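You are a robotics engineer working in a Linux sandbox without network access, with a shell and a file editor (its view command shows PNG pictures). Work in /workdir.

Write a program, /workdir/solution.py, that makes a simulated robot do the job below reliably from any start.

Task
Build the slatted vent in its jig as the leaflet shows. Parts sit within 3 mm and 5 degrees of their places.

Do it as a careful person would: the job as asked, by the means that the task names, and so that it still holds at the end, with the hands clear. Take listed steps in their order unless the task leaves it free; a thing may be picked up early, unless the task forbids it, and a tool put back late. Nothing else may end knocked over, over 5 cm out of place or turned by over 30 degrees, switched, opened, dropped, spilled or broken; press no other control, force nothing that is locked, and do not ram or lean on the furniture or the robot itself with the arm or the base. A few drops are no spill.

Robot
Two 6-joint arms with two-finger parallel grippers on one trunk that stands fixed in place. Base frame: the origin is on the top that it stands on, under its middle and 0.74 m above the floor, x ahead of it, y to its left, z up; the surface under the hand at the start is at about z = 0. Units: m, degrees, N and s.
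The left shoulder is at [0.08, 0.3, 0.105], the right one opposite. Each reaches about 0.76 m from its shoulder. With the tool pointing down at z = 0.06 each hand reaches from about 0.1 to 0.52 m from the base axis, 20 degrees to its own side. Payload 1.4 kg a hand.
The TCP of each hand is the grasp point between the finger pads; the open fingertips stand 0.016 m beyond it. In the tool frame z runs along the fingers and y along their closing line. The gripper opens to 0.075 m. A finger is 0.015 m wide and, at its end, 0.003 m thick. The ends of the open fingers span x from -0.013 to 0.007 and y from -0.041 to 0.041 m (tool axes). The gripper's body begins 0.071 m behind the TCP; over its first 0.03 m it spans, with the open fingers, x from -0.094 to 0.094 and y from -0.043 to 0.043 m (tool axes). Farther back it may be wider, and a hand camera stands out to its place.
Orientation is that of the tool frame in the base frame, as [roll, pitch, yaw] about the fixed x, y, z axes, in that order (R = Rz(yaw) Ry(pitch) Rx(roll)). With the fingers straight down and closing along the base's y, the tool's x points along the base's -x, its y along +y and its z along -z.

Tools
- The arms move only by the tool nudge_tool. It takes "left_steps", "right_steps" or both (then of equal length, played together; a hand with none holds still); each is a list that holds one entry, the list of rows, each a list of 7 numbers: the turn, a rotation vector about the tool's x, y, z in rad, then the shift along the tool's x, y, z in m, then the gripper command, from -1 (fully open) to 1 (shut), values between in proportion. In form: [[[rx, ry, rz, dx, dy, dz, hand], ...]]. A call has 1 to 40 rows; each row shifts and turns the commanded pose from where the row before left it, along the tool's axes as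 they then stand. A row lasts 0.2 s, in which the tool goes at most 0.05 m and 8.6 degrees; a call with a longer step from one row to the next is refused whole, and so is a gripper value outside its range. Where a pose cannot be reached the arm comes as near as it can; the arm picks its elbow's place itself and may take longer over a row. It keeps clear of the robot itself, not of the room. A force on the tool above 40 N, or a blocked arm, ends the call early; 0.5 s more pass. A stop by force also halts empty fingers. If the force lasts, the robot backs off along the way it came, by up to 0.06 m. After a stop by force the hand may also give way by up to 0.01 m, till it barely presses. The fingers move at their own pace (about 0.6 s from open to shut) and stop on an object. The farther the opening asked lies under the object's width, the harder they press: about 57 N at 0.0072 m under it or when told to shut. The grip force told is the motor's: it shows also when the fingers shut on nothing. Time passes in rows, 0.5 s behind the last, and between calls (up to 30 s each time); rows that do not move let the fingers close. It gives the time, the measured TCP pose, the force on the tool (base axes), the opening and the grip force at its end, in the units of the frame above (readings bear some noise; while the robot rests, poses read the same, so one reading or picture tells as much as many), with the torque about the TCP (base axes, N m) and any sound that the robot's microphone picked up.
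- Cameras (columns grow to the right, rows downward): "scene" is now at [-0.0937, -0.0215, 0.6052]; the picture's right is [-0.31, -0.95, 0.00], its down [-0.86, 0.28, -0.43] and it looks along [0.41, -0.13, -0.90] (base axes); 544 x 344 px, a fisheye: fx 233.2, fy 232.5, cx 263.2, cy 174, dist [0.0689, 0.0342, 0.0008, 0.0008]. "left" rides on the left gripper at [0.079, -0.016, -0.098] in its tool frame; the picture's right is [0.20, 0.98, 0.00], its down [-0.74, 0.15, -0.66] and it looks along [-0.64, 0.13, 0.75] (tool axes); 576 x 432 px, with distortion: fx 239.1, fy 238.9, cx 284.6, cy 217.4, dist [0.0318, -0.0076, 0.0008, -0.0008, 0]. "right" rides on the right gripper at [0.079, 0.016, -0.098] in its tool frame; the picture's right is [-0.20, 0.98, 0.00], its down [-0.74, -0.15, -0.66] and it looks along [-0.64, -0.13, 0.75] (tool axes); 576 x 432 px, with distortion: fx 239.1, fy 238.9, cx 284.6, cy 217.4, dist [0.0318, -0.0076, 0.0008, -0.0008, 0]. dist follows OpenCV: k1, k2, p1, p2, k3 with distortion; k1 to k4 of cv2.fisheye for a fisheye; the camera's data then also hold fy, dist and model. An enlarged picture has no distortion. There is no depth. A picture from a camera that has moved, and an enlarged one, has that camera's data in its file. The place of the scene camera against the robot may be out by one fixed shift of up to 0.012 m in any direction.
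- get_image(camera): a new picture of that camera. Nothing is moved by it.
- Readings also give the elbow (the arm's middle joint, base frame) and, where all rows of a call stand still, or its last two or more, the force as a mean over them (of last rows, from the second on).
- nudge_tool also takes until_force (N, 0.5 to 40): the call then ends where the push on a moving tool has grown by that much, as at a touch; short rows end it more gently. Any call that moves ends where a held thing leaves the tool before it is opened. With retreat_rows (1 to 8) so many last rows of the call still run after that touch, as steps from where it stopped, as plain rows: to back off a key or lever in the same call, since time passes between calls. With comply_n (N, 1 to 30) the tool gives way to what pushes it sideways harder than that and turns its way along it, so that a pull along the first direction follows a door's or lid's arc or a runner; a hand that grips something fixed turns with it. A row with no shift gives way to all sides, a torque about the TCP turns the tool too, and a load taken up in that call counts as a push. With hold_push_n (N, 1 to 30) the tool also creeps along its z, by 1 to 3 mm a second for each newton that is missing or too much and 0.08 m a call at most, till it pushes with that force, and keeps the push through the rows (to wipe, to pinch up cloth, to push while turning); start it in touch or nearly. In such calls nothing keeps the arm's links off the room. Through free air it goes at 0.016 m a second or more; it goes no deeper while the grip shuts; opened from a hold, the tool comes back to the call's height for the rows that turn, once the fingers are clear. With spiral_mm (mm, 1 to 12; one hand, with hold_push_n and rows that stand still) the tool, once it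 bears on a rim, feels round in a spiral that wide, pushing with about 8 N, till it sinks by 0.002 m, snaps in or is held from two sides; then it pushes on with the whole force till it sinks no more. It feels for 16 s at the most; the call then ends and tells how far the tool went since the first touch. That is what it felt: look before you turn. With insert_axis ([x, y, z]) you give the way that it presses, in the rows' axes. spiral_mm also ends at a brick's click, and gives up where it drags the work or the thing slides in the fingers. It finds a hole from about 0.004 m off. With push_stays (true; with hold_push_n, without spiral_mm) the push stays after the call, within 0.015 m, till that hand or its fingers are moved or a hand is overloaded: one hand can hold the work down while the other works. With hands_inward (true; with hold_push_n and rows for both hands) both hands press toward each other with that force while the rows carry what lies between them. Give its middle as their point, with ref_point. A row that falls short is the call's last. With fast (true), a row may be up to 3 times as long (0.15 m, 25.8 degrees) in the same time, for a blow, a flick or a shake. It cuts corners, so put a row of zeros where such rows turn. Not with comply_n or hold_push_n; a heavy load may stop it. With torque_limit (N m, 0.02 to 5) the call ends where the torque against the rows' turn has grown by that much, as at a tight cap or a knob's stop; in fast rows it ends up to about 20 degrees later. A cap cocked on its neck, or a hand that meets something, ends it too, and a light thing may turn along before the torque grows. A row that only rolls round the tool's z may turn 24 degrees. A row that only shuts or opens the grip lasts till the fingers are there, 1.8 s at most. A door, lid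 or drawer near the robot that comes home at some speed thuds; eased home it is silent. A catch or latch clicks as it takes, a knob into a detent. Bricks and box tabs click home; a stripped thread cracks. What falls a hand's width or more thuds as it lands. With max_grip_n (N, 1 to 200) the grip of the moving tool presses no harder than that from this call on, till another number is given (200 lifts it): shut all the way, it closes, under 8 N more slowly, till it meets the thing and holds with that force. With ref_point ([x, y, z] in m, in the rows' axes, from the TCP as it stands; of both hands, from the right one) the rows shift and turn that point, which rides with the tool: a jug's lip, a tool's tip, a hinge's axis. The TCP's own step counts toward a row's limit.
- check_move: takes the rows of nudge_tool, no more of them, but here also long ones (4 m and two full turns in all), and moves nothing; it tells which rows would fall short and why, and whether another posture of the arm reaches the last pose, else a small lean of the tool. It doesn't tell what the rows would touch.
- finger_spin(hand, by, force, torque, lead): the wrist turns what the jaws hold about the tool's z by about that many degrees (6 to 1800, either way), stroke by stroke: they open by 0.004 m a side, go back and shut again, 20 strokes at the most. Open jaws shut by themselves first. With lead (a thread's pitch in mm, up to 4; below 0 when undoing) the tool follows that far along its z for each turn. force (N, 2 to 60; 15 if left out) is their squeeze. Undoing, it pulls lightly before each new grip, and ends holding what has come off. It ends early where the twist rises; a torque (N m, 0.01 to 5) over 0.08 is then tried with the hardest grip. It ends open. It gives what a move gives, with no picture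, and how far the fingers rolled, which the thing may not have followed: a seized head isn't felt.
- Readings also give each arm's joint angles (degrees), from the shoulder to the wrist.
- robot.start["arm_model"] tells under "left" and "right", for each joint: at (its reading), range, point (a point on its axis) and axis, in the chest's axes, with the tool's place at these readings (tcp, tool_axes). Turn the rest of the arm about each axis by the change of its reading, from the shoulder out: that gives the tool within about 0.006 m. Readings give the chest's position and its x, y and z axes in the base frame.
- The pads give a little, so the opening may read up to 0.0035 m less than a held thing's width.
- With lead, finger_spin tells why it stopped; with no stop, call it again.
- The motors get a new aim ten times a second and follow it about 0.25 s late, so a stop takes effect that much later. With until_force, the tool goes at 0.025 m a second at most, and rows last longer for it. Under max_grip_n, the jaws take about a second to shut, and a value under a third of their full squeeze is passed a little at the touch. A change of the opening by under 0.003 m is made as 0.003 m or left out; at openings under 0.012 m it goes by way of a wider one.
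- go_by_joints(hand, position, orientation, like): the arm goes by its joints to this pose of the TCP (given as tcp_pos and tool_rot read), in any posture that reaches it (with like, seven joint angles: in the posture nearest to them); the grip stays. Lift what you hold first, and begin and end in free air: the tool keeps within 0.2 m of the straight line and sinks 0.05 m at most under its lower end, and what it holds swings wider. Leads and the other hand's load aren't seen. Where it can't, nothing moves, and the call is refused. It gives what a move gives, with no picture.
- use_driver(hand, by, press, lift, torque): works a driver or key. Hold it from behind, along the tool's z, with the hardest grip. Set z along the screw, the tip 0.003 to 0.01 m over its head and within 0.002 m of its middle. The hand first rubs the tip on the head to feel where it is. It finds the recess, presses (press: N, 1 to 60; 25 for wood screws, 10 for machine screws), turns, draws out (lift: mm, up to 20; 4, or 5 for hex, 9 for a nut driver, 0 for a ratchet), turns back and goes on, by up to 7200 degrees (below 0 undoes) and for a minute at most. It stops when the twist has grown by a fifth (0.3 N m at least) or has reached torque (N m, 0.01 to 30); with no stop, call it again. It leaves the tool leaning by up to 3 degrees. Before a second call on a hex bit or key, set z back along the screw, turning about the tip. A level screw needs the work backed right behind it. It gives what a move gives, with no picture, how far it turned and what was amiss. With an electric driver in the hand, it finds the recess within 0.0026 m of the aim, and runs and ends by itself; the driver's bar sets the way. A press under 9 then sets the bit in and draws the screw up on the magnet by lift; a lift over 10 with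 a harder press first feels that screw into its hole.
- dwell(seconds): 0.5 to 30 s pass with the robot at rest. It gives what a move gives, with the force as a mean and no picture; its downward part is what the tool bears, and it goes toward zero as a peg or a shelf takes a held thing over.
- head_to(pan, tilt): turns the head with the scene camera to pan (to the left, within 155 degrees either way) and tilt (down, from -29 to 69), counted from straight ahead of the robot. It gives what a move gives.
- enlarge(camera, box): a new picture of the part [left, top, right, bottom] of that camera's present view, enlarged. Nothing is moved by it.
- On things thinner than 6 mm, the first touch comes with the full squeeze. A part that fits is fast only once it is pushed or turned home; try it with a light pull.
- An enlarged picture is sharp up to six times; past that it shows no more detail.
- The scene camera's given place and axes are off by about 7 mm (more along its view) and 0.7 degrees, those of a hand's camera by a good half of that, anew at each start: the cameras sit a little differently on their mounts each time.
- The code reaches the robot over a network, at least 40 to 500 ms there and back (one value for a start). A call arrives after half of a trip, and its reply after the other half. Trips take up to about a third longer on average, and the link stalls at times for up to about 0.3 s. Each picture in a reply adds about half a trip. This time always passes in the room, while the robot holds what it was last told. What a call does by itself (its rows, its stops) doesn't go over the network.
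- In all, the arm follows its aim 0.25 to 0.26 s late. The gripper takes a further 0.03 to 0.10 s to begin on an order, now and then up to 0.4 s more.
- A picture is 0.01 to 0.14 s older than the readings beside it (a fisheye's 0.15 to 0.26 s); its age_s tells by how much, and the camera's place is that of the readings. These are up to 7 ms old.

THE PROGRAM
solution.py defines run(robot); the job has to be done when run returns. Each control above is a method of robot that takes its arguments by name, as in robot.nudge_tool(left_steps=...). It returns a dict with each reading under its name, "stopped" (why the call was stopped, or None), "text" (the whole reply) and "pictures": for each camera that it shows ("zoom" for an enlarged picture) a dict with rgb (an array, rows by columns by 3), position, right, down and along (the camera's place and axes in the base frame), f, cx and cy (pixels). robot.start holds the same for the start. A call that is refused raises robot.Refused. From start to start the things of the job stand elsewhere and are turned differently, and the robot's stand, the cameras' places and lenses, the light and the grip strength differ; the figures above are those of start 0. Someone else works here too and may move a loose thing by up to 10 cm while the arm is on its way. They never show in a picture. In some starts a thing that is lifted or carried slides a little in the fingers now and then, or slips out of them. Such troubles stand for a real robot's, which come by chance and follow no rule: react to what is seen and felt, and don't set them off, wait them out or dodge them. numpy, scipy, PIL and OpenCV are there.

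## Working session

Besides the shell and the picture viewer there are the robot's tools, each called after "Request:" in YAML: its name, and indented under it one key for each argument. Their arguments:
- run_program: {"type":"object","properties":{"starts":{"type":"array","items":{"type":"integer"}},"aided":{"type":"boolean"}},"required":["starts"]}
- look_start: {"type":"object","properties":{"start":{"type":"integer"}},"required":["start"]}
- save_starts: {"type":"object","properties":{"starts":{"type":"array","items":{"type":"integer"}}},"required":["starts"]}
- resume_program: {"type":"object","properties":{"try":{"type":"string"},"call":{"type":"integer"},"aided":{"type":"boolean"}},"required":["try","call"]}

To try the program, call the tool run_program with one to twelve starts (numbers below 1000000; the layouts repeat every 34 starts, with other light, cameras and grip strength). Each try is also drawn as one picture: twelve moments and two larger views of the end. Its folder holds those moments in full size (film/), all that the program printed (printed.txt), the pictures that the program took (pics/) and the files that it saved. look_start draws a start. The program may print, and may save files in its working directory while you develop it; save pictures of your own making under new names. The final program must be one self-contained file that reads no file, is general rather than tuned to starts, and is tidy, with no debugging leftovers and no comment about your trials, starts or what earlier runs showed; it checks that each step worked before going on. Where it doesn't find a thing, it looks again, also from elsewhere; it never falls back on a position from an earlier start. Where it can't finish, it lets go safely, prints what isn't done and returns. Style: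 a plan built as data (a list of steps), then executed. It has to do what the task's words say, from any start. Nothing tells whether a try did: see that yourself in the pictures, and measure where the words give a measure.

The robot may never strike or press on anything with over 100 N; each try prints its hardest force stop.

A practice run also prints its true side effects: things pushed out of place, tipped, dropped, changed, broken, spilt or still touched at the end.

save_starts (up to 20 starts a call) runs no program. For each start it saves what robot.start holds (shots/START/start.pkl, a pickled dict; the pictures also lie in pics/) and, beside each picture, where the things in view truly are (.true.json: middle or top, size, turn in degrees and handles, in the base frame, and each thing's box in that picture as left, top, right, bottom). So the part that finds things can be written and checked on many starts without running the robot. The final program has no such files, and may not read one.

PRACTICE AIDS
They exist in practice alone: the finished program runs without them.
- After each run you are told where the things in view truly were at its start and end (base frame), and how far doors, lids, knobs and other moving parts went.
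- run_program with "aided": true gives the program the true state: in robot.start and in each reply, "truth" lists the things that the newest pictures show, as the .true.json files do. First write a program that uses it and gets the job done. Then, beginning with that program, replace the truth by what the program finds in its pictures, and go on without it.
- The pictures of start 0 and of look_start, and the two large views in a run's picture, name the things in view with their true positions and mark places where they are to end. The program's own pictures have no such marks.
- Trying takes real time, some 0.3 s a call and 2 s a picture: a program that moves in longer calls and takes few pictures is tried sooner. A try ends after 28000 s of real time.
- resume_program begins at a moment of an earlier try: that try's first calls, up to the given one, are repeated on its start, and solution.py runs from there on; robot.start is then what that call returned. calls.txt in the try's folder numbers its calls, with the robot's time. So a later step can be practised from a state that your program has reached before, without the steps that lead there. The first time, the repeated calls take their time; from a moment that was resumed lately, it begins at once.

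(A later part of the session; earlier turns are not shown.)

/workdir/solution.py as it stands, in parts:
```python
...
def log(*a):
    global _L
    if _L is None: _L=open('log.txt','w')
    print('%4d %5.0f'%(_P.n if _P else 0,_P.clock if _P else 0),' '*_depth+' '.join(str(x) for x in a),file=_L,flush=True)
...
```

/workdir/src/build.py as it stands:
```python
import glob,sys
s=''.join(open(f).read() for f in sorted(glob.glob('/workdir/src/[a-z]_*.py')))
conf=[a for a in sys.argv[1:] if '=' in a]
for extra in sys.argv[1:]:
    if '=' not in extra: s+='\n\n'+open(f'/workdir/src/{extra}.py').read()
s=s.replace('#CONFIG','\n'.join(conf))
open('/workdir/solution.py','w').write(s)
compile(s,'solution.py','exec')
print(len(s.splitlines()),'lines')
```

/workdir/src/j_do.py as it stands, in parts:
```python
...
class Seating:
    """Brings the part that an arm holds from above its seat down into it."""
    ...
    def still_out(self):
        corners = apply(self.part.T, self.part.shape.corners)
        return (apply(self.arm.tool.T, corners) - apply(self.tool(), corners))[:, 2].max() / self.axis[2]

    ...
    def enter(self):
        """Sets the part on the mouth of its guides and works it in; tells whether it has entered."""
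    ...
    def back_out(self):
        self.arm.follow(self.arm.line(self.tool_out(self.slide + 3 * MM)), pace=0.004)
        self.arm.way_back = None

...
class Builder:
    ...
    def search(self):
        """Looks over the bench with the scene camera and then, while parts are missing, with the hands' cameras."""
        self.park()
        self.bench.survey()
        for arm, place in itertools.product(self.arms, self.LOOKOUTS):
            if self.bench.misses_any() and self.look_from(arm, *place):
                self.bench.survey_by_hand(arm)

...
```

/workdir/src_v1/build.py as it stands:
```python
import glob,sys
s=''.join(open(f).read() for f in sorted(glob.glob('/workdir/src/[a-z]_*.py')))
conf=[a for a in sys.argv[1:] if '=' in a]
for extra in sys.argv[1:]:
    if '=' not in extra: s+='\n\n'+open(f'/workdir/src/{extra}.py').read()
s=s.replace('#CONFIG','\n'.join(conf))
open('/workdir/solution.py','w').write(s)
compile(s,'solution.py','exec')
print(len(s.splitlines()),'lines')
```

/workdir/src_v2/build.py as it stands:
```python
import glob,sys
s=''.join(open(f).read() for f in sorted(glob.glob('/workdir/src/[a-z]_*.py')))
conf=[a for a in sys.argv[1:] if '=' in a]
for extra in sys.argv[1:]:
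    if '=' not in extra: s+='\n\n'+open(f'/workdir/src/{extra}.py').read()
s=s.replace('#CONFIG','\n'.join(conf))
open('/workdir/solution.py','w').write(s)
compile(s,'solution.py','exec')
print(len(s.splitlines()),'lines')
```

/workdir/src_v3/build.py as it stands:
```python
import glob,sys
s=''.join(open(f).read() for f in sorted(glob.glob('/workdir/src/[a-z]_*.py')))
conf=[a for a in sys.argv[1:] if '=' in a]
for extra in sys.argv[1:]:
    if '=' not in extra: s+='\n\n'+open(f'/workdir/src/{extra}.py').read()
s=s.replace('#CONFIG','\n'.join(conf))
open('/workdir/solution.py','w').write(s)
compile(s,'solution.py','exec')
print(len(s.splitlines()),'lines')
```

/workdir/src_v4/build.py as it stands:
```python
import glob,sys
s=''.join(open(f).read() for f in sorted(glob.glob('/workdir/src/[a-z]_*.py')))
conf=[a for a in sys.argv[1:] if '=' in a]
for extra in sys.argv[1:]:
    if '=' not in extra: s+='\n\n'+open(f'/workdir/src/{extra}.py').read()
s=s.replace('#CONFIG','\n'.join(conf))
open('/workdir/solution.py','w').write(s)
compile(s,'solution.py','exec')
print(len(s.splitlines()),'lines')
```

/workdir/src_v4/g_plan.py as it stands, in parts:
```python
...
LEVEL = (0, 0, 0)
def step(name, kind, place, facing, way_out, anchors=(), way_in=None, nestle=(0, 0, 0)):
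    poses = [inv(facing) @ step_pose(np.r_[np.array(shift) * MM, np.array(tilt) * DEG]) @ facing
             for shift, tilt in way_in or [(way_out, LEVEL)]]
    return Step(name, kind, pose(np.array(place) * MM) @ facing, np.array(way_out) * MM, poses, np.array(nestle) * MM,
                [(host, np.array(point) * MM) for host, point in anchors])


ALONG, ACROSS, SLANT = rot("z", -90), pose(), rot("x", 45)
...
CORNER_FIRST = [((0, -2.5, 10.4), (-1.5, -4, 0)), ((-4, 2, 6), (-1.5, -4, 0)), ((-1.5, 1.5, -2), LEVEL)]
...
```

```bash
cd /workdir && cat > /tmp/jb.py <<'E'
import glob,re,sys
for f in sorted(glob.glob('/workdir/runs/%s/log.txt'%sys.argv[1])):
    L=open(f).read().splitlines(); on=False
    for i,l in enumerate(L):
        if '==== STEP' in l: on=sys.argv[2] in l
        if not on: continue
        if ' INSERT ' in l: print(f.split('/')[3],l.split('INSERT')[1][:75]); 
        if ' ENTER' in l: row=[]; pre=None; low=None
        m=re.search(r' seat \[(.*?)\]',l)
        if m and 'row' in dir():
            v=[float(x) for x in m.group(1).replace('|',' ').split()]
            s='(%.1f %.1f %.1f|%.1f %.1f %.1f)'%tuple(v)
            if low is None: pre=s
            else: row.append(s)
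        if ' lower ' in l and 'low' in dir() and low is None: low=re.search(r'short (\S+)',l).group(1)
        if ' PUSH_HOME' in l or (' BACK_OUT' in l and row): print('   ',pre,'short',low,*row,'IN' if 'PUSH' in l else 'OUT'); row=[]; low='x'
E
python3 /tmp/jb.py '022*' 'near jamb'; python3 /tmp/jb.py '022*' 'far jamb'
```

```text
    (1.7 -0.4 11.1|-1.0 -1.0 0.4) short 1.7 (0.7 1.2 0.7|0.3 -0.0 0.3) IN
022_start34  [237.  -8.  35.] left cost 0.0 z [ 0.  0. -1.] tip [ 0.  0. -1.] tilt 0 op
    (0.0 -2.9 15.7|-2.0 -4.4 -0.1) short 1.3 (-0.4 0.5 2.5|-0.6 -0.7 -0.0) (-0.4 0.5 2.3|-0.5 -0.8 0.1) IN
022_start35  [248.   1.  35.] left cost 0.0 z [ 0.  0. -1.] tip [ 0.  0. -1.] tilt 0 op
    (0.0 -3.9 16.1|-2.5 -5.0 0.1) short 2.3 (-0.1 0.2 0.7|-0.2 -0.3 -0.0) IN
022_start36  [ 234. -100.   35.] left cost 0.5 z [ 0.17  0.   -0.98] tip [ 0.  0. -0.] 
    (0.4 -3.7 20.2|-2.7 -4.7 0.0) short 1.1 (-0.2 0.6 0.9|-0.5 -0.4 -0.1) IN
022_start37  [240.  -1.  35.] left cost 0.0 z [ 0.  0. -1.] tip [ 0.  0. -1.] tilt 0 op
    (0.3 -3.4 17.1|-2.5 -4.7 -0.0) short 1.1 (0.5 0.4 0.2|-0.3 -1.0 -0.2) IN
022_start38  [ 235. -100.   35.] left cost 0.5 z [ 0.17  0.   -0.98] tip [ 0.  0. -0.] 
    (0.2 -2.6 16.4|-2.2 -4.6 0.0) short 4.8 (-0.2 -0.0 1.1|-0.3 -0.4 -0.0) IN
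022_start39  [243.  -2.  35.] left cost 0.0 z [ 0.  0. -1.] tip [ 0.  0. -1.] tilt 0 op
    (0.8 -3.2 16.6|-2.5 -4.3 -0.0) short 3.9 (0.7 0.9 6.3|0.4 -1.6 -0.5) (0.8 1.3 6.2|0.4 -1.5 -0.4) (-0.1 4.9 4.5|1.1 -1.2 -0.1) OUT
    (0.1 -3.3 16.0|-2.5 -4.8 0.1) short 3.6 (0.6 1.2 6.4|0.1 -1.5 -0.3) (0.6 1.1 6.3|0.2 -1.4 -0.3) (-0.4 -0.0 3.5|-0.2 -0.4 0.1) OUT
    (0.3 -4.2 18.4|-2.9 -4.9 -0.1) short 0.9 (1.6 1.2 6.5|0.1 -0.9 -0.0) (0.1 2.3 6.1|0.3 -0.6 -0.1) (-0.2 5.0 3.7|1.6 -0.4 0.2) OUT
    (0.6 -4.4 16.6|-2.7 -4.4 0.0) short 1.9 (1.7 1.0 6.7|0.3 -1.3 0.0) (1.6 1.1 6.8|0.4 -1.2 0.1) (2.0 1.2 6.8|0.3 -1.1 -0.4) OUT
    (-0.1 -2.0 13.2|-1.4 -0.3 0.1) short 1.6 (-1.0 0.7 1.0|0.6 0.4 0.1) IN
022_start39  [243.  -2.  35.] right cost 0.0 z [-0.  0. -1.] tip [ 0.  0. -1.] tilt 0 o
    (0.3 -1.7 16.6|-0.6 -3.9 -0.2) short 2.3 (-0.7 0.4 0.7|0.1 -1.0 0.1) IN
022_start40  [245. -54.  35.] right cost 1.5 z [-0.5   0.   -0.87] tip [0. 0. 2.] tilt 
    (0.8 -1.7 15.3|-0.7 -4.8 0.2) short 1.9 (-0.5 0.5 0.4|0.0 -0.8 -0.1) IN
022_start41  [247.   0.  35.] left cost 0.0 z [ 0.  0. -1.] tip [ 0.  0. -1.] tilt 0 op
    (-0.1 -3.6 14.7|-2.4 -4.6 -0.0) short 1.1 (0.8 1.1 6.2|0.1 -1.3 -0.3) (0.8 1.1 6.0|0.3 -1.3 -0.2) (-0.4 -0.3 2.6|-0.1 -0.5 0.1) IN
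022_start42  [245.  -1.  35.] left cost 0.0 z [ 0.  0. -1.] tip [ 0.  0. -1.] tilt 0 op
    (0.6 -4.0 15.2|-2.2 -4.3 0.0) short 2.3 (0.3 0.7 5.1|0.6 -1.2 -0.2) (0.2 0.6 5.0|0.5 -1.0 -0.2) (-0.1 0.3 4.7|0.6 -0.6 -0.1) OUT
    (1.3 -2.9 16.8|-2.6 -4.4 0.2) short 3.2 (1.5 1.0 6.6|-0.0 -1.4 -0.3) (-0.8 0.2 6.0|0.1 -0.8 0.0) (0.1 0.3 1.7|0.0 -0.0 0.3) IN
022_start43  [234.   8.  35.] left cost 0.0 z [ 0.  0. -1.] tip [ 0.  0. -1.] tilt 0 op
    (0.5 -2.9 15.9|-2.3 -4.6 0.1) short 2.0 (0.7 0.9 5.9|0.5 -1.4 -0.4) (-0.3 1.7 5.7|0.6 -0.9 0.0) (-0.1 3.5 4.4|1.1 -0.5 -0.1) OUT
    (0.4 -3.2 16.6|-2.5 -4.2 0.0) short 4.6 (-0.2 0.0 3.7|1.0 -0.8 0.0) (0.0 -0.2 1.9|0.6 0.4 0.1) IN
022_start44  [245. -46.  35.] left cost 0.0 z [ 0.  0. -1.] tip [ 0.  0. -1.] tilt 0 op
    (0.4 -3.6 17.6|-2.6 -5.2 0.1) short 3.5 (-0.0 0.5 4.5|0.3 -1.2 -0.2) (-0.3 -0.1 1.7|0.0 -0.2 -0.0) IN
022_start45  [233.   1.  35.] left cost 0.0 z [ 0.  0. -1.] tip [ 0.  0. -1.] tilt 0 op
    (0.6 -3.9 17.7|-2.9 -4.8 0.0) short 3.0 (1.5 1.0 6.4|0.3 -1.1 -0.2) (1.4 1.3 6.4|0.2 -1.1 -0.1) (0.1 2.8 5.4|0.8 -0.9 -0.0) OUT
    (0.7 -3.6 15.2|-2.5 -4.2 -0.0) short 2.2 (1.2 1.1 6.3|0.1 -1.6 -0.4) (1.1 1.1 6.3|0.1 -1.6 -0.3) (1.0 1.2 6.1|0.2 -1.6 -0.1) OUT
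    (-0.1 -3.1 15.9|-2.5 -4.7 -0.1) short 3.2 (1.5 1.1 6.3|0.0 -1.5 -0.1) (1.4 1.2 6.4|0.1 -1.5 -0.0) (-0.4 -2.6 4.0|-0.9 -0.8 0.0) OUT
    (0.4 -3.6 15.9|-2.5 -4.4 0.3) short 1.2 (-0.2 0.4 1.6|-0.4 -0.8 -0.0) IN
022_start34  [375.  -7.  35.] left cost 0.5 z [ 0.17  0.   -0.98] tip [ 0.  0. -0.] til
    (0.2 -3.5 17.5|-2.4 -5.2 0.1) short 1.9 (-0.2 0.4 0.7|-0.3 -0.5 -0.2) IN
022_start35  [386.   1.  35.] left cost 0.5 z [ 0.17  0.   -0.98] tip [ 0.  0. -0.] til
    (0.3 -2.9 18.6|-2.3 -5.2 0.1) short 0.6 (-0.4 0.5 1.1|-0.3 -0.4 -0.1) IN
022_start36  [ 372. -100.   35.] left cost 1.5 z [ 0.5   0.   -0.87] tip [0. 0. 2.] til
    (0.0 -4.2 19.0|-2.7 -5.3 0.1) short 0.4 (-0.5 0.6 1.6|-0.3 -0.3 -0.2) IN
022_start37  [378.  -3.  35.] left cost 0.5 z [ 0.17  0.   -0.98] tip [ 0.  0. -0.] til
    (0.4 -3.1 15.4|-2.1 -4.7 -0.1) short 5.4 (-0.3 0.4 0.6|-0.1 -0.7 -0.1) IN
022_start38  [ 374. -100.   35.] right cost 1.5 z [-0.34  0.   -0.94] tip [0. 0. 1.] ti
    (0.7 -1.7 17.0|-1.2 -4.9 -0.0) short 1.0 (-0.3 0.5 0.2|-0.0 0.2 -0.1) IN
022_start39  [381.  -2.  35.] left cost 0.5 z [ 0.17  0.   -0.98] tip [ 0.  0. -0.] til
    (0.2 -3.7 17.2|-2.5 -5.2 0.0) short 0.0 (-0.2 0.4 2.2|-0.3 -0.6 -0.2) IN
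022_start40  [384. -56.  35.] left cost 1.0 z [ 0.34  0.   -0.94] tip [0. 0. 1.] tilt 0
    (0.6 -2.0 15.5|-2.2 -4.9 0.2) short -0.1 (-0.5 0.4 0.3|-0.2 -0.4 -0.1) IN
022_start41  [386.   1.  35.] left cost 0.5 z [ 0.17  0.   -0.98] tip [ 0.  0. -0.] til
    (0.7 -3.1 17.3|-2.1 -5.1 -0.2) short 4.0 (-0.5 0.5 0.6|-0.1 -0.2 0.0) IN
022_start42  [383.  -2.  35.] left cost 0.5 z [ 0.17  0.   -0.98] tip [ 0.  0. -0.] til
    (0.0 -1.5 16.7|-2.2 -4.6 0.2) short 0.2 (-0.1 0.4 1.3|-0.3 -0.5 0.0) IN
022_start43  [372.   8.  35.] left cost 0.5 z [ 0.17  0.   -0.98] tip [ 0.  0. -0.] til
    (0.4 -3.5 17.7|-2.5 -5.2 0.1) short 0.2 (-0.6 0.4 0.8|-0.2 -0.7 -0.1) IN
022_start44  [384. -46.  35.] left cost 1.0 z [ 0.34  0.   -0.94] tip [0. 0. 1.] tilt 0
    (-0.5 -2.5 11.1|-2.3 -6.8 0.0) short 5.9 (-0.4 0.4 0.5|-0.2 -0.6 -0.2) IN
022_start45  [371.  -1.  35.] left cost 0.4 z [ 0.  0. -1.] tip [ 0.  0. -1.] tilt 0 op
    (-0.1 -3.4 15.6|-2.3 -5.2 -0.0) short 4.3 (-0.2 0.4 0.6|-0.3 -0.7 -0.1) IN
```

```bash
cd /workdir && cat > src/x10.py <<'E'
T4,T7=(-1.5,-4,0),(-1.5,-7,0)
VARS={'A':CORNER_FIRST,
 'B':[((0,-2.5,10.4),T4),((-6,-2,7),T4),((-5,2.5,5.5),T4),((-2.5,1.5,-2),LEVEL)],
 'C':[((-0.8,-2.5,10.7),T7),((-7,-2,7),T7),((-6,2.5,5.5),T7),((-2.5,1.5,-2),LEVEL)],
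 'D':[((0,-2.5,10.4),T4),((-7,-3,5.5),T4),((-6,2.5,5),T4),((-4,1.5,-2),(0,-2,0))]}
def _xrun(self):
    st=self.step
    for rep in range(4):
        for nm,v in VARS.items():
            self.step=st._replace(way_in=step('x',st.kind,(0,0,0),ALONG,(0,0,6),way_in=v).way_in)
            n=_P.n; ok=self.enter(); log('RESULT',nm,ok,'%.1f'%(self.still_out()*1e3)); self.back_out()
    raise KeyboardInterrupt if 0 else ZeroDivisionError
Seating.run=_xrun
E
python3 src/build.py debug x10 PICS=False
```

```text
2571 lines
```

Request:
run_program:
  starts: [34,35,36,37,38,39,40,41,42,43,44,45]
  aided: true

```text
start 34: the program ran to its end; ended at 647 s after 365 calls; force stops 0; side effects: vent jamb0 is still touched; picture: runs/023_start34/film.png
truly, at the start (base frame, m): near jamb middle [0.288, 0.21, 0.023], turned 179.0 degrees; end board middle [0.436, 0.107, 0.023], turned -4.0 degrees; long facing middle [0.365, 0.322, 0.006], turned 0.0 degrees; short facing middle [0.428, -0.404, 0.006], turned -2.0 degrees; far jamb middle [0.324, 0.273, 0.023], turned -2.0 degrees; end board middle [0.526, 0.012, 0.023], turned -13.0 degrees; long facing middle [0.383, 0.402, 0.006], turned -3.0 degrees; short facing middle [0.525, -0.328, 0.006], turned -163.0 degrees; cedar slat middle [0.288, -0.217, 0.028], turned -90.0 degrees; cedar slat middle [0.288, -0.255, 0.028], turned -90.0 degrees; cedar slat middle [0.288, -0.293, 0.028], turned -90.0 degrees; cedar slat middle [0.288, -0.331, 0.028], turned -90.0 degrees; cedar slat middle [0.288, -0.369, 0.028], turned -90.0 degrees; cedar slat middle [0.288, -0.407, 0.028], turned -90.0 degrees; dowel middle [0.465, -0.073, 0.022], turned -90.0 degrees; dowel middle [0.465, -0.111, 0.022], turned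 -90.0 degrees
truly, at the end (base frame, m): near jamb middle [0.312, 0.001, 0.045], turned 60.0 degrees; end board middle [0.436, 0.107, 0.023], turned -4.0 degrees; short facing middle [0.428, -0.404, 0.006], turned -2.0 degrees; far jamb middle [0.324, 0.273, 0.023], turned -2.0 degrees; end board middle [0.526, 0.012, 0.023], turned -13.0 degrees; long facing middle [0.383, 0.402, 0.006], turned -3.0 degrees; short facing middle [0.525, -0.328, 0.006], turned -163.0 degrees; cedar slat middle [0.288, -0.217, 0.028], turned -90.0 degrees; cedar slat middle [0.288, -0.255, 0.028], turned -90.0 degrees; cedar slat middle [0.288, -0.293, 0.028], turned -90.0 degrees; cedar slat middle [0.288, -0.331, 0.028], turned -90.0 degrees; cedar slat middle [0.288, -0.369, 0.028], turned -90.0 degrees; cedar slat middle [0.288, -0.407, 0.028], turned -90.0 degrees; dowel middle [0.465, -0.035, 0.022], turned -90.0 degrees; dowel middle [0.465, -0.073, 0.022], turned -90.0 degrees; dowel middle [0.465, -0.111, 0.022], turned -90.0 degrees
FAILED near jamb ZeroDivisionError()

start 35: the program ran to its end; ended at 657 s after 396 calls; force stops 0; side effects: vent jamb0 is still touched; picture: runs/023_start35/film.png
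truly, at the start (base frame, m): near jamb middle [0.328, 0.212, 0.023], turned -3.0 degrees; end board middle [0.444, 0.111, 0.023], turned 162.0 degrees; long facing middle [0.355, 0.315, 0.006], turned 177.0 degrees; short facing middle [0.418, -0.492, 0.006], turned 159.0 degrees; far jamb middle [0.338, 0.264, 0.023], turned 0.0 degrees; end board middle [0.514, 0.005, 0.023], turned -177.0 degrees; long facing middle [0.245, 0.476, 0.006], turned 158.0 degrees; short facing middle [0.551, -0.35, 0.006], turned 162.0 degrees; cedar slat middle [0.288, -0.217, 0.028], turned -90.0 degrees; cedar slat middle [0.288, -0.255, 0.028], turned -90.0 degrees; cedar slat middle [0.288, -0.293, 0.028], turned -90.0 degrees; cedar slat middle [0.288, -0.331, 0.028], turned -90.0 degrees; cedar slat middle [0.288, -0.369, 0.028], turned -90.0 degrees; cedar slat middle [0.288, -0.407, 0.028], turned -90.0 degrees; dowel middle [0.465, -0.035, 0.022], turned -90.0 degrees; dowel middle [0.465, -0.073, 0.022], turned -90.0 degrees
truly, at the end (base frame, m): near jamb middle [0.243, 0.003, 0.043], turned -90.0 degrees; end board middle [0.444, 0.111, 0.023], turned 162.0 degrees; long facing middle [0.355, 0.315, 0.006], turned 177.0 degrees; short facing middle [0.418, -0.492, 0.006], turned 159.0 degrees; far jamb middle [0.338, 0.264, 0.023], turned 0.0 degrees; end board middle [0.514, 0.005, 0.023], turned -177.0 degrees; long facing middle [0.245, 0.476, 0.006], turned 158.0 degrees; short facing middle [0.551, -0.35, 0.006], turned 162.0 degrees; cedar slat middle [0.288, -0.217, 0.028], turned -90.0 degrees; cedar slat middle [0.288, -0.255, 0.028], turned -90.0 degrees; cedar slat middle [0.288, -0.293, 0.028], turned -90.0 degrees; cedar slat middle [0.288, -0.331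, 0.028], turned -90.0 degrees; cedar slat middle [0.288, -0.369, 0.028], turned -90.0 degrees; cedar slat middle [0.288, -0.407, 0.028], turned -90.0 degrees; dowel middle [0.465, -0.035, 0.022], turned -90.0 degrees; dowel middle [0.465, -0.073, 0.022], turned -90.0 degrees
FAILED near jamb ZeroDivisionError()

start 36: the program ran to its end; ended at 561 s after 336 calls; force stops 0; side effects: vent jamb0 is still touched; picture: runs/023_start36/film.png
truly, at the start (base frame, m): near jamb middle [0.271, 0.1, 0.023], turned 6.0 degrees; end board middle [0.509, -0.248, 0.023], turned 166.0 degrees; long facing middle [0.356, 0.204, 0.006], turned 0.0 degrees; short facing middle [0.461, -0.426, 0.006], turned 13.0 degrees; far jamb middle [0.365, 0.16, 0.023], turned 0.0 degrees; end board middle [0.473, -0.013, 0.023], turned 67.0 degrees; long facing middle [0.365, 0.364, 0.006], turned 36.0 degrees; short facing middle [0.341, -0.597, 0.006], turned -121.0 degrees; cedar slat middle [0.288, -0.317, 0.028], turned -90.0 degrees; cedar slat middle [0.288, -0.355, 0.028], turned -90.0 degrees; cedar slat middle [0.288, -0.393, 0.028], turned -90.0 degrees; cedar slat middle [0.288, -0.431, 0.028], turned -90.0 degrees; cedar slat middle [0.288, -0.469, 0.028], turned -90.0 degrees; cedar slat middle [0.288, -0.507, 0.028], turned -90.0 degrees; dowel middle [0.465, -0.135, 0.022], turned -90.0 degrees; dowel middle [0.465, -0.173, 0.022], turned -90.0 degrees
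truly, at the end (base frame, m): near jamb middle [0.243, -0.1, 0.042], turned -90.0 degrees; end board middle [0.509, -0.248, 0.023], turned 166.0 degrees; long facing middle [0.356, 0.204, 0.006], turned 0.0 degrees; short facing middle [0.461, -0.426, 0.006], turned 13.0 degrees; far jamb middle [0.365, 0.16, 0.023], turned 0.0 degrees; long facing middle [0.365, 0.364, 0.006], turned 36.0 degrees; short facing middle [0.341, -0.597, 0.006], turned -121.0 degrees; cedar slat middle [0.288, -0.317, 0.028], turned -90.0 degrees; cedar slat middle [0.288, -0.355, 0.028], turned -90.0 degrees; cedar slat middle [0.288, -0.393, 0.028], turned -90.0 degrees; cedar slat middle [0.288, -0.431, 0.028], turned -90.0 degrees; cedar slat middle [0.288, -0.469, 0.028], turned -90.0 degrees; cedar slat middle [0.288, -0.507, 0.028], turned -90.0 degrees; dowel middle [0.465, -0.135, 0.022], turned -90.0 degrees; dowel middle [0.465, -0.173, 0.022], turned -90.0 degrees; dowel middle [0.465, -0.211, 0.022], turned -90.0 degrees
FAILED near jamb ZeroDivisionError()

start 37: the program ran to its end; ended at 623 s after 331 calls; force stops 0; side effects: vent jamb0 is still touched; picture: runs/023_start37/film.png
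truly, at the start (base frame, m): near jamb middle [0.388, 0.215, 0.023], turned -4.0 degrees; end board middle [0.427, 0.108, 0.023], turned -9.0 degrees; long facing middle [0.315, 0.335, 0.006], turned 3.0 degrees; short facing middle [0.429, -0.288, 0.006], turned -1.0 degrees; far jamb middle [0.408, 0.261, 0.023], turned 0.0 degrees; end board middle [0.499, 0.1, 0.023], turned -23.0 degrees; long facing middle [0.226, 0.43, 0.006], turned -180.0 degrees; short facing middle [0.499, -0.32, 0.006], turned 9.0 degrees; cedar slat middle [0.288, -0.217, 0.028], turned -90.0 degrees; cedar slat middle [0.288, -0.255, 0.028], turned -90.0 degrees; cedar slat middle [0.288, -0.293, 0.028], turned -90.0 degrees; cedar slat middle [0.288, -0.331, 0.028], turned -90.0 degrees; cedar slat middle [0.288, -0.369, 0.028], turned -90.0 degrees; cedar slat middle [0.288, -0.407, 0.028], turned -90.0 degrees; dowel middle [0.465, -0.073, 0.022], turned -90.0 degrees; dowel middle [0.465, -0.111, 0.022], turned -90.0 degrees
truly, at the end (base frame, m): near jamb middle [0.242, 0.0, 0.043], turned -90.0 degrees; end board middle [0.427, 0.108, 0.023], turned -9.0 degrees; short facing middle [0.429, -0.288, 0.006], turned -1.0 degrees; far jamb middle [0.408, 0.261, 0.023], turned 0.0 degrees; long facing middle [0.226, 0.43, 0.006], turned -180.0 degrees; short facing middle [0.499, -0.32, 0.006], turned 9.0 degrees; cedar slat middle [0.288, -0.217, 0.028], turned -90.0 degrees; cedar slat middle [0.288, -0.255, 0.028], turned -90.0 degrees; cedar slat middle [0.288, -0.293, 0.028], turned -90.0 degrees; cedar slat middle [0.288, -0.331, 0.028], turned -90.0 degrees; cedar slat middle [0.288, -0.369, 0.028], turned -90.0 degrees; cedar slat middle [0.288, -0.407, 0.028],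 turned -90.0 degrees; dowel middle [0.465, -0.035, 0.022], turned -90.0 degrees; dowel middle [0.465, -0.073, 0.022], turned -90.0 degrees; dowel middle [0.465, -0.111, 0.022], turned -90.0 degrees; dowel middle [0.465, -0.149, 0.022], turned -90.0 degrees
FAILED near jamb ZeroDivisionError()

start 38: the program ran to its end; ended at 690 s after 393 calls; force stops 0; side effects: vent jamb0 is still touched; picture: runs/023_start38/film.png
truly, at the start (base frame, m): near jamb middle [0.379, 0.114, 0.023], turned -1.0 degrees; end board middle [0.523, -0.263, 0.023], turned -5.0 degrees; long facing middle [0.36, 0.228, 0.006], turned -2.0 degrees; short facing middle [0.41, -0.405, 0.006], turned 2.0 degrees; far jamb middle [0.234, 0.168, 0.023], turned 176.0 degrees; end board middle [0.472, 0.019, 0.023], turned 54.0 degrees; long facing middle [0.395, 0.325, 0.006], turned -13.0 degrees; short facing middle [0.533, -0.467, 0.006], turned 168.0 degrees; cedar slat middle [0.288, -0.317, 0.028], turned -90.0 degrees; cedar slat middle [0.288, -0.355, 0.028], turned -90.0 degrees; cedar slat middle [0.288, -0.393, 0.028], turned -90.0 degrees; cedar slat middle [0.288, -0.431, 0.028], turned -90.0 degrees; cedar slat middle [0.288, -0.469, 0.028], turned -90.0 degrees; cedar slat middle [0.288, -0.507, 0.028], turned -90.0 degrees; dowel middle [0.465, -0.135, 0.022], turned -90.0 degrees; dowel middle [0.465, -0.173, 0.022], turned -90.0 degrees
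truly, at the end (base frame, m): near jamb middle [0.242, -0.101, 0.046], turned -90.0 degrees; end board middle [0.523, -0.263, 0.023], turned -5.0 degrees; long facing middle [0.36, 0.228, 0.006], turned -2.0 degrees; short facing middle [0.41, -0.405, 0.006], turned 2.0 degrees; far jamb middle [0.234, 0.168, 0.023], turned 176.0 degrees; short facing middle [0.533, -0.467, 0.006], turned 168.0 degrees; cedar slat middle [0.288, -0.317, 0.028], turned -90.0 degrees; cedar slat middle [0.288, -0.355, 0.028], turned -90.0 degrees; cedar slat middle [0.288, -0.393, 0.028], turned -90.0 degrees; cedar slat middle [0.288, -0.431, 0.028], turned -90.0 degrees; cedar slat middle [0.288, -0.469, 0.028], turned -90.0 degrees; cedar slat middle [0.288, -0.507, 0.028], turned -90.0 degrees; dowel middle [0.465, -0.135, 0.022], turned -90.0 degrees; dowel middle [0.465, -0.173, 0.022], turned -90.0 degrees; dowel middle [0.465, -0.211, 0.022], turned -90.0 degrees; dowel middle [0.465, -0.249, 0.022], turned -90.0 degrees
FAILED near jamb ZeroDivisionError()

start 39: the program ran to its end; ended at 851 s after 430 calls; force stops 0; side effects: vent jamb0 is still touched; picture: runs/023_start39/film.png
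truly, at the start (base frame, m): near jamb middle [0.407, 0.198, 0.023], turned -1.0 degrees; end board middle [0.443, 0.086, 0.023], turned -1.0 degrees; long facing middle [0.356, 0.339, 0.006], turned 3.0 degrees; short facing middle [0.412, -0.282, 0.006], turned 3.0 degrees; far jamb middle [0.328, 0.262, 0.023], turned 3.0 degrees; end board middle [0.518, 0.094, 0.023], turned -8.0 degrees; long facing middle [0.25, 0.44, 0.006], turned 168.0 degrees; short facing middle [0.493, -0.349, 0.006], turned -7.0 degrees; cedar slat middle [0.288, -0.217, 0.028], turned -90.0 degrees; cedar slat middle [0.288, -0.255, 0.028], turned -90.0 degrees; cedar slat middle [0.288, -0.293, 0.028], turned -90.0 degrees; cedar slat middle [0.288, -0.331, 0.028], turned -90.0 degrees; cedar slat middle [0.288, -0.369, 0.028], turned -90.0 degrees; cedar slat middle [0.288, -0.407, 0.028], turned -90.0 degrees; dowel middle [0.465, -0.035, 0.022], turned -90.0 degrees; dowel middle [0.465, -0.073, 0.022], turned -90.0 degrees
truly, at the end (base frame, m): near jamb middle [0.242, 0.0, 0.044], turned -90.0 degrees; end board middle [0.443, 0.086, 0.023], turned -1.0 degrees; long facing middle [0.356, 0.339, 0.006], turned 3.0 degrees; short facing middle [0.412, -0.282, 0.006], turned 3.0 degrees; far jamb middle [0.328, 0.262, 0.023], turned 3.0 degrees; long facing middle [0.25, 0.44, 0.006], turned 168.0 degrees; short facing middle [0.493, -0.349, 0.006], turned -7.0 degrees; cedar slat middle [0.288, -0.217, 0.028], turned -90.0 degrees; cedar slat middle [0.288, -0.255, 0.028], turned -90.0 degrees; cedar slat middle [0.288, -0.293, 0.028], turned -90.0 degrees; cedar slat middle [0.288, -0.331, 0.028], turned -90.0 degrees; cedar slat middle [0.288, -0.369, 0.028], turned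 -90.0 degrees; cedar slat middle [0.288, -0.407, 0.028], turned -90.0 degrees; dowel middle [0.465, -0.035, 0.022], turned -90.0 degrees; dowel middle [0.465, -0.073, 0.022], turned -90.0 degrees; dowel middle [0.465, -0.111, 0.022], turned -90.0 degrees
FAILED near jamb ZeroDivisionError()

start 40: the program ran to its end; ended at 605 s after 353 calls; force stops 0; side effects: vent jamb0 is still touched; picture: runs/023_start40/film.png
truly, at the start (base frame, m): near jamb middle [0.34, 0.142, 0.023], turned -177.0 degrees; end board middle [0.516, 0.024, 0.023], turned 143.0 degrees; long facing middle [0.371, 0.271, 0.006], turned 177.0 degrees; short facing middle [0.416, -0.365, 0.006], turned -1.0 degrees; far jamb middle [0.355, 0.199, 0.023], turned 4.0 degrees; end board middle [0.429, -0.173, 0.023], turned -177.0 degrees; long facing middle [0.379, 0.394, 0.006], turned -5.0 degrees; short facing middle [0.497, -0.398, 0.006], turned 11.0 degrees; cedar slat middle [0.288, -0.267, 0.028], turned -90.0 degrees; cedar slat middle [0.288, -0.305, 0.028], turned -90.0 degrees; cedar slat middle [0.288, -0.343, 0.028], turned -90.0 degrees; cedar slat middle [0.288, -0.381, 0.028], turned -90.0 degrees; cedar slat middle [0.288, -0.419, 0.028], turned -90.0 degrees; cedar slat middle [0.288, -0.457, 0.028], turned -90.0 degrees; dowel middle [0.465, -0.085, 0.022], turned -90.0 degrees; dowel middle [0.465, -0.123, 0.022], turned -90.0 degrees
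truly, at the end (base frame, m): near jamb middle [0.243, -0.052, 0.043], turned -90.0 degrees; end board middle [0.516, 0.024, 0.023], turned 143.0 degrees; long facing middle [0.371, 0.271, 0.006], turned 177.0 degrees; far jamb middle [0.355, 0.199, 0.023], turned 4.0 degrees; end board middle [0.429, -0.173, 0.023], turned -177.0 degrees; long facing middle [0.379, 0.394, 0.006], turned -5.0 degrees; short facing middle [0.497, -0.398, 0.006], turned 11.0 degrees; cedar slat middle [0.288, -0.267, 0.028], turned -90.0 degrees; cedar slat middle [0.288, -0.305, 0.028], turned -90.0 degrees; cedar slat middle [0.288, -0.343, 0.028], turned -90.0 degrees; cedar slat middle [0.288, -0.381, 0.028], turned -90.0 degrees; cedar slat middle [0.288, -0.419, 0.028], turned -90.0 degrees; cedar slat middle [0.288, -0.457, 0.028], turned -90.0 degrees; dowel middle [0.465, -0.085, 0.022], turned -90.0 degrees; dowel middle [0.465, -0.123, 0.022], turned -90.0 degrees; leaflet middle [0.691, -0.047, 0.133], turned -87.0 degrees
FAILED near jamb ZeroDivisionError()

start 41: the program ran to its end; ended at 778 s after 401 calls; force stops 0; side effects: vent jamb0 is still touched; picture: runs/023_start41/film.png
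truly, at the start (base frame, m): near jamb middle [0.392, 0.195, 0.023], turned -5.0 degrees; end board middle [0.451, 0.087, 0.023], turned 1.0 degrees; long facing middle [0.357, 0.317, 0.006], turned -4.0 degrees; far jamb middle [0.307, 0.258, 0.023], turned 3.0 degrees; end board middle [0.517, 0.026, 0.023], turned -171.0 degrees; long facing middle [0.395, 0.493, 0.006], turned -18.0 degrees; short facing middle [0.504, -0.287, 0.006], turned -160.0 degrees; cedar slat middle [0.288, -0.217, 0.028], turned -90.0 degrees; cedar slat middle [0.288, -0.255, 0.028], turned -90.0 degrees; cedar slat middle [0.288, -0.293, 0.028], turned -90.0 degrees; cedar slat middle [0.288, -0.331, 0.028], turned -90.0 degrees; cedar slat middle [0.288, -0.369, 0.028], turned -90.0 degrees; cedar slat middle [0.288, -0.407, 0.028], turned -90.0 degrees; dowel middle [0.465, -0.035, 0.022], turned -90.0 degrees; dowel middle [0.465, -0.073, 0.022], turned -90.0 degrees; dowel middle [0.465, -0.111, 0.022], turned -90.0 degrees
truly, at the end (base frame, m): near jamb middle [0.242, -0.001, 0.043], turned -90.0 degrees; end board middle [0.451, 0.087, 0.023], turned 1.0 degrees; short facing middle [0.254, -0.496, 0.006], turned 49.0 degrees; far jamb middle [0.307, 0.258, 0.023], turned 3.0 degrees; end board middle [0.517, 0.026, 0.023], turned -171.0 degrees; long facing middle [0.395, 0.493, 0.006], turned -18.0 degrees; short facing middle [0.504, -0.287, 0.006], turned -160.0 degrees; cedar slat middle [0.288, -0.217, 0.028], turned -90.0 degrees; cedar slat middle [0.288, -0.255, 0.028], turned -90.0 degrees; cedar slat middle [0.288, -0.293, 0.028], turned -90.0 degrees; cedar slat middle [0.288, -0.331, 0.028], turned -90.0 degrees; cedar slat middle [0.288, -0.369, 0.028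], turned -90.0 degrees; cedar slat middle [0.288, -0.407, 0.028], turned -90.0 degrees; dowel middle [0.465, -0.035, 0.022], turned -90.0 degrees; dowel middle [0.465, -0.073, 0.022], turned -90.0 degrees; dowel middle [0.465, -0.111, 0.022], turned -90.0 degrees
FAILED near jamb ZeroDivisionError()

start 42: the program ran to its end; ended at 545 s after 368 calls; force stops 0; side effects: vent jamb0 is still touched; picture: runs/023_start42/film.png
truly, at the start (base frame, m): near jamb middle [0.297, 0.205, 0.023], turned -3.0 degrees; end board middle [0.449, 0.094, 0.023], turned 9.0 degrees; long facing middle [0.441, 0.326, 0.006], turned 2.0 degrees; short facing middle [0.41, -0.514, 0.006], turned 67.0 degrees; far jamb middle [0.368, 0.257, 0.023], turned -3.0 degrees; end board middle [0.496, 0.148, 0.023], turned 5.0 degrees; long facing middle [0.29, 0.472, 0.006], turned 13.0 degrees; short facing middle [0.532, -0.27, 0.006], turned -9.0 degrees; cedar slat middle [0.288, -0.217, 0.028], turned -90.0 degrees; cedar slat middle [0.288, -0.255, 0.028], turned -90.0 degrees; cedar slat middle [0.288, -0.293, 0.028], turned -90.0 degrees; cedar slat middle [0.288, -0.331, 0.028], turned -90.0 degrees; cedar slat middle [0.288, -0.369, 0.028], turned -90.0 degrees; cedar slat middle [0.288, -0.407, 0.028], turned -90.0 degrees; dowel middle [0.465, -0.073, 0.022], turned -90.0 degrees; dowel middle [0.465, -0.111, 0.022], turned -90.0 degrees
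truly, at the end (base frame, m): near jamb middle [0.242, 0.0, 0.044], turned -90.0 degrees; end board middle [0.449, 0.094, 0.023], turned 9.0 degrees; long facing middle [0.441, 0.326, 0.006], turned 2.0 degrees; short facing middle [0.41, -0.514, 0.006], turned 67.0 degrees; far jamb middle [0.368, 0.257, 0.023], turned -3.0 degrees; long facing middle [0.29, 0.472, 0.006], turned 13.0 degrees; short facing middle [0.532, -0.27, 0.006], turned -9.0 degrees; cedar slat middle [0.288, -0.217, 0.028], turned -90.0 degrees; cedar slat middle [0.288, -0.255, 0.028], turned -90.0 degrees; cedar slat middle [0.288, -0.293, 0.028], turned -90.0 degrees; cedar slat middle [0.288, -0.331, 0.028], turned -90.0 degrees; cedar slat middle [0.288, -0.369, 0.028], turned -90.0 degrees; cedar slat middle [0.288, -0.407, 0.028], turned -90.0 degrees; dowel middle [0.465, -0.035, 0.022], turned -90.0 degrees; dowel middle [0.465, -0.073, 0.022], turned -90.0 degrees; dowel middle [0.465, -0.111, 0.022], turned -90.0 degrees
FAILED near jamb ZeroDivisionError()

start 43: the program ran to its end; ended at 654 s after 384 calls; force stops 0; side effects: vent jamb0 is still touched; picture: runs/023_start43/film.png
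truly, at the start (base frame, m): near jamb middle [0.344, 0.207, 0.023], turned -1.0 degrees; end board middle [0.443, 0.096, 0.023], turned 8.0 degrees; long facing middle [0.39, 0.32, 0.006], turned 5.0 degrees; short facing middle [0.458, -0.34, 0.006], turned -168.0 degrees; far jamb middle [0.391, 0.249, 0.023], turned 2.0 degrees; end board middle [0.539, 0.038, 0.023], turned 6.0 degrees; long facing middle [0.282, 0.402, 0.006], turned -7.0 degrees; short facing middle [0.511, -0.141, 0.006], turned 174.0 degrees; cedar slat middle [0.288, -0.217, 0.028], turned -90.0 degrees; cedar slat middle [0.288, -0.255, 0.028], turned -90.0 degrees; cedar slat middle [0.288, -0.293, 0.028], turned -90.0 degrees; cedar slat middle [0.288, -0.331, 0.028], turned -90.0 degrees; cedar slat middle [0.288, -0.369, 0.028], turned -90.0 degrees; cedar slat middle [0.288, -0.407, 0.028], turned -90.0 degrees; dowel middle [0.465, -0.073, 0.022], turned -90.0 degrees; dowel middle [0.465, -0.111, 0.022], turned -90.0 degrees
truly, at the end (base frame, m): near jamb middle [0.24, 0.003, 0.042], turned -90.0 degrees; long facing middle [0.39, 0.32, 0.006], turned 5.0 degrees; short facing middle [0.458, -0.34, 0.006], turned -168.0 degrees; far jamb middle [0.391, 0.249, 0.023], turned 2.0 degrees; long facing middle [0.282, 0.402, 0.006], turned -7.0 degrees; short facing middle [0.511, -0.141, 0.006], turned 174.0 degrees; cedar slat middle [0.288, -0.217, 0.028], turned -90.0 degrees; cedar slat middle [0.288, -0.255, 0.028], turned -90.0 degrees; cedar slat middle [0.288, -0.293, 0.028], turned -90.0 degrees; cedar slat middle [0.288, -0.331, 0.028], turned -90.0 degrees; cedar slat middle [0.288, -0.369, 0.028], turned -90.0 degrees; cedar slat middle [0.288, -0.407, 0.028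], turned -90.0 degrees; dowel middle [0.465, -0.035, 0.022], turned -90.0 degrees; dowel middle [0.465, -0.073, 0.022], turned -90.0 degrees; dowel middle [0.465, -0.111, 0.022], turned -90.0 degrees; dowel middle [0.465, -0.149, 0.022], turned -90.0 degrees
FAILED near jamb ZeroDivisionError()

start 44: the program ran to its end; ended at 503 s after 298 calls; force stops 0; side effects: vent jamb0 is still touched; picture: runs/023_start44/film.png
truly, at the start (base frame, m): near jamb middle [0.295, 0.173, 0.023], turned -4.0 degrees; end board middle [0.448, 0.064, 0.023], turned -30.0 degrees; long facing middle [0.391, 0.285, 0.006], turned 4.0 degrees; short facing middle [0.404, -0.384, 0.006], turned -175.0 degrees; far jamb middle [0.287, 0.229, 0.023], turned 0.0 degrees; end board middle [0.54, -0.153, 0.023], turned 2.0 degrees; long facing middle [0.302, 0.415, 0.006], turned 166.0 degrees; short facing middle [0.491, -0.35, 0.006], turned 6.0 degrees; cedar slat middle [0.288, -0.267, 0.028], turned -90.0 degrees; cedar slat middle [0.288, -0.305, 0.028], turned -90.0 degrees; cedar slat middle [0.288, -0.343, 0.028], turned -90.0 degrees; cedar slat middle [0.288, -0.381, 0.028], turned -90.0 degrees; cedar slat middle [0.288, -0.419, 0.028], turned -90.0 degrees; cedar slat middle [0.288, -0.457, 0.028], turned -90.0 degrees; dowel middle [0.465, -0.085, 0.022], turned -90.0 degrees; dowel middle [0.465, -0.123, 0.022], turned -90.0 degrees
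truly, at the end (base frame, m): near jamb middle [0.242, -0.049, 0.043], turned -90.0 degrees; end board middle [0.448, 0.064, 0.023], turned -30.0 degrees; long facing middle [0.391, 0.285, 0.006], turned 4.0 degrees; short facing middle [0.404, -0.384, 0.006], turned -175.0 degrees; far jamb middle [0.287, 0.229, 0.023], turned 0.0 degrees; end board middle [0.54, -0.153, 0.023], turned 2.0 degrees; long facing middle [0.302, 0.415, 0.006], turned 166.0 degrees; short facing middle [0.491, -0.35, 0.006], turned 6.0 degrees; cedar slat middle [0.288, -0.267, 0.028], turned -90.0 degrees; cedar slat middle [0.288, -0.305, 0.028], turned -90.0 degrees; cedar slat middle [0.288, -0.343, 0.028], turned -90.0 degrees; cedar slat middle [0.288, -0.381, 0.028], turned -90.0 degrees; cedar slat middle [0.288, -0.419, 0.028], turned -90.0 degrees; cedar slat middle [0.288, -0.457, 0.028], turned -90.0 degrees; dowel middle [0.465, -0.085, 0.022], turned -90.0 degrees; dowel middle [0.465, -0.123, 0.022], turned -90.0 degrees
FAILED near jamb ZeroDivisionError()

start 45: the program ran to its end; ended at 607 s after 337 calls; force stops 0; side effects: vent jamb0 is still touched; picture: runs/023_start45/film.png
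truly, at the start (base frame, m): near jamb middle [0.312, 0.204, 0.023], turned -10.0 degrees; end board middle [0.539, 0.028, 0.023], turned -179.0 degrees; long facing middle [0.376, 0.321, 0.006], turned -3.0 degrees; short facing middle [0.407, -0.34, 0.006], turned -1.0 degrees; far jamb middle [0.381, 0.263, 0.023], turned 0.0 degrees; end board middle [0.5, 0.142, 0.023], turned -4.0 degrees; long facing middle [0.359, 0.415, 0.006], turned -10.0 degrees; short facing middle [0.54, -0.382, 0.006], turned 3.0 degrees; cedar slat middle [0.288, -0.217, 0.028], turned -90.0 degrees; cedar slat middle [0.288, -0.255, 0.028], turned -90.0 degrees; cedar slat middle [0.288, -0.293, 0.028], turned -90.0 degrees; cedar slat middle [0.288, -0.331, 0.028], turned -90.0 degrees; cedar slat middle [0.288, -0.369, 0.028], turned -90.0 degrees; cedar slat middle [0.288, -0.407, 0.028], turned -90.0 degrees; dowel middle [0.465, -0.073, 0.022], turned -90.0 degrees; dowel middle [0.465, -0.111, 0.022], turned -90.0 degrees
truly, at the end (base frame, m): near jamb middle [0.243, 0.0, 0.043], turned -90.0 degrees; end board middle [0.539, 0.028, 0.023], turned -179.0 degrees; long facing middle [0.376, 0.321, 0.006], turned -3.0 degrees; short facing middle [0.407, -0.34, 0.006], turned -1.0 degrees; far jamb middle [0.381, 0.263, 0.023], turned 0.0 degrees; long facing middle [0.359, 0.415, 0.006], turned -10.0 degrees; short facing middle [0.54, -0.382, 0.006], turned 3.0 degrees; cedar slat middle [0.288, -0.217, 0.028], turned -90.0 degrees; cedar slat middle [0.288, -0.255, 0.028], turned -90.0 degrees; cedar slat middle [0.288, -0.293, 0.028], turned -90.0 degrees; cedar slat middle [0.288, -0.331, 0.028], turned -90.0 degrees; cedar slat middle [0.288, -0.369, 0.028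], turned -90.0 degrees; cedar slat middle [0.288, -0.407, 0.028], turned -90.0 degrees; dowel middle [0.465, -0.035, 0.022], turned -90.0 degrees; dowel middle [0.465, -0.073, 0.022], turned -90.0 degrees; dowel middle [0.465, -0.111, 0.022], turned -90.0 degrees
FAILED near jamb ZeroDivisionError()
```

```bash
cd /workdir && cat > /tmp/res.py <<'E'
import glob,re,sys,collections
T=collections.defaultdict(lambda:[0,0,0])
for f in sorted(glob.glob('/workdir/runs/%s/log.txt'%sys.argv[1])):
    w=0; R=collections.defaultdict(str)
    for l in open(f):
        if ' wiggle ' in l: w+=1
        if ' RESULT ' in l:
            nm,ok,o=l.split()[-3:]; R[nm]+=str(w) if ok=='True' else 'X'; T[nm][0 if ok=='True' and not w else 1 if ok=='True' else 2]+=1; w=0
    print(f.split('/')[3],dict(R))
print(dict(T))
E
python3 /tmp/res.py '023*'
```

```text
023_start34 {'A': '0000', 'B': '0000', 'C': '0000', 'D': '0000'}
023_start35 {'A': '2000', 'B': '0010', 'C': '0000', 'D': '020X'}
023_start36 {'A': '000X', 'B': '0000', 'C': '0000', 'D': '0XX0'}
023_start37 {'A': '0200', 'B': '0000', 'C': '0100', 'D': '00X2'}
023_start38 {'A': '002X', 'B': '0220', 'C': '0100', 'D': '022X'}
023_start39 {'A': 'XXX2', 'B': '2X00', 'C': '2000', 'D': 'X0XX'}
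023_start40 {'A': '0000', 'B': 'XXXX', 'C': '2XXX', 'D': '0221'}
023_start41 {'A': '2010', 'B': 'XX00', 'C': '1001', 'D': '0X00'}
023_start42 {'A': 'X220', 'B': 'X000', 'C': '0000', 'D': '0000'}
023_start43 {'A': '2200', 'B': '0002', 'C': '0000', 'D': 'X0X0'}
023_start44 {'A': '0000', 'B': '0000', 'C': '0X00', 'D': '0000'}
023_start45 {'A': '00XX', 'B': '0000', 'C': '0000', 'D': 'XXX0'}
{'A': [30, 10, 8], 'B': [35, 5, 8], 'C': [38, 6, 4], 'D': [27, 7, 14]}
```

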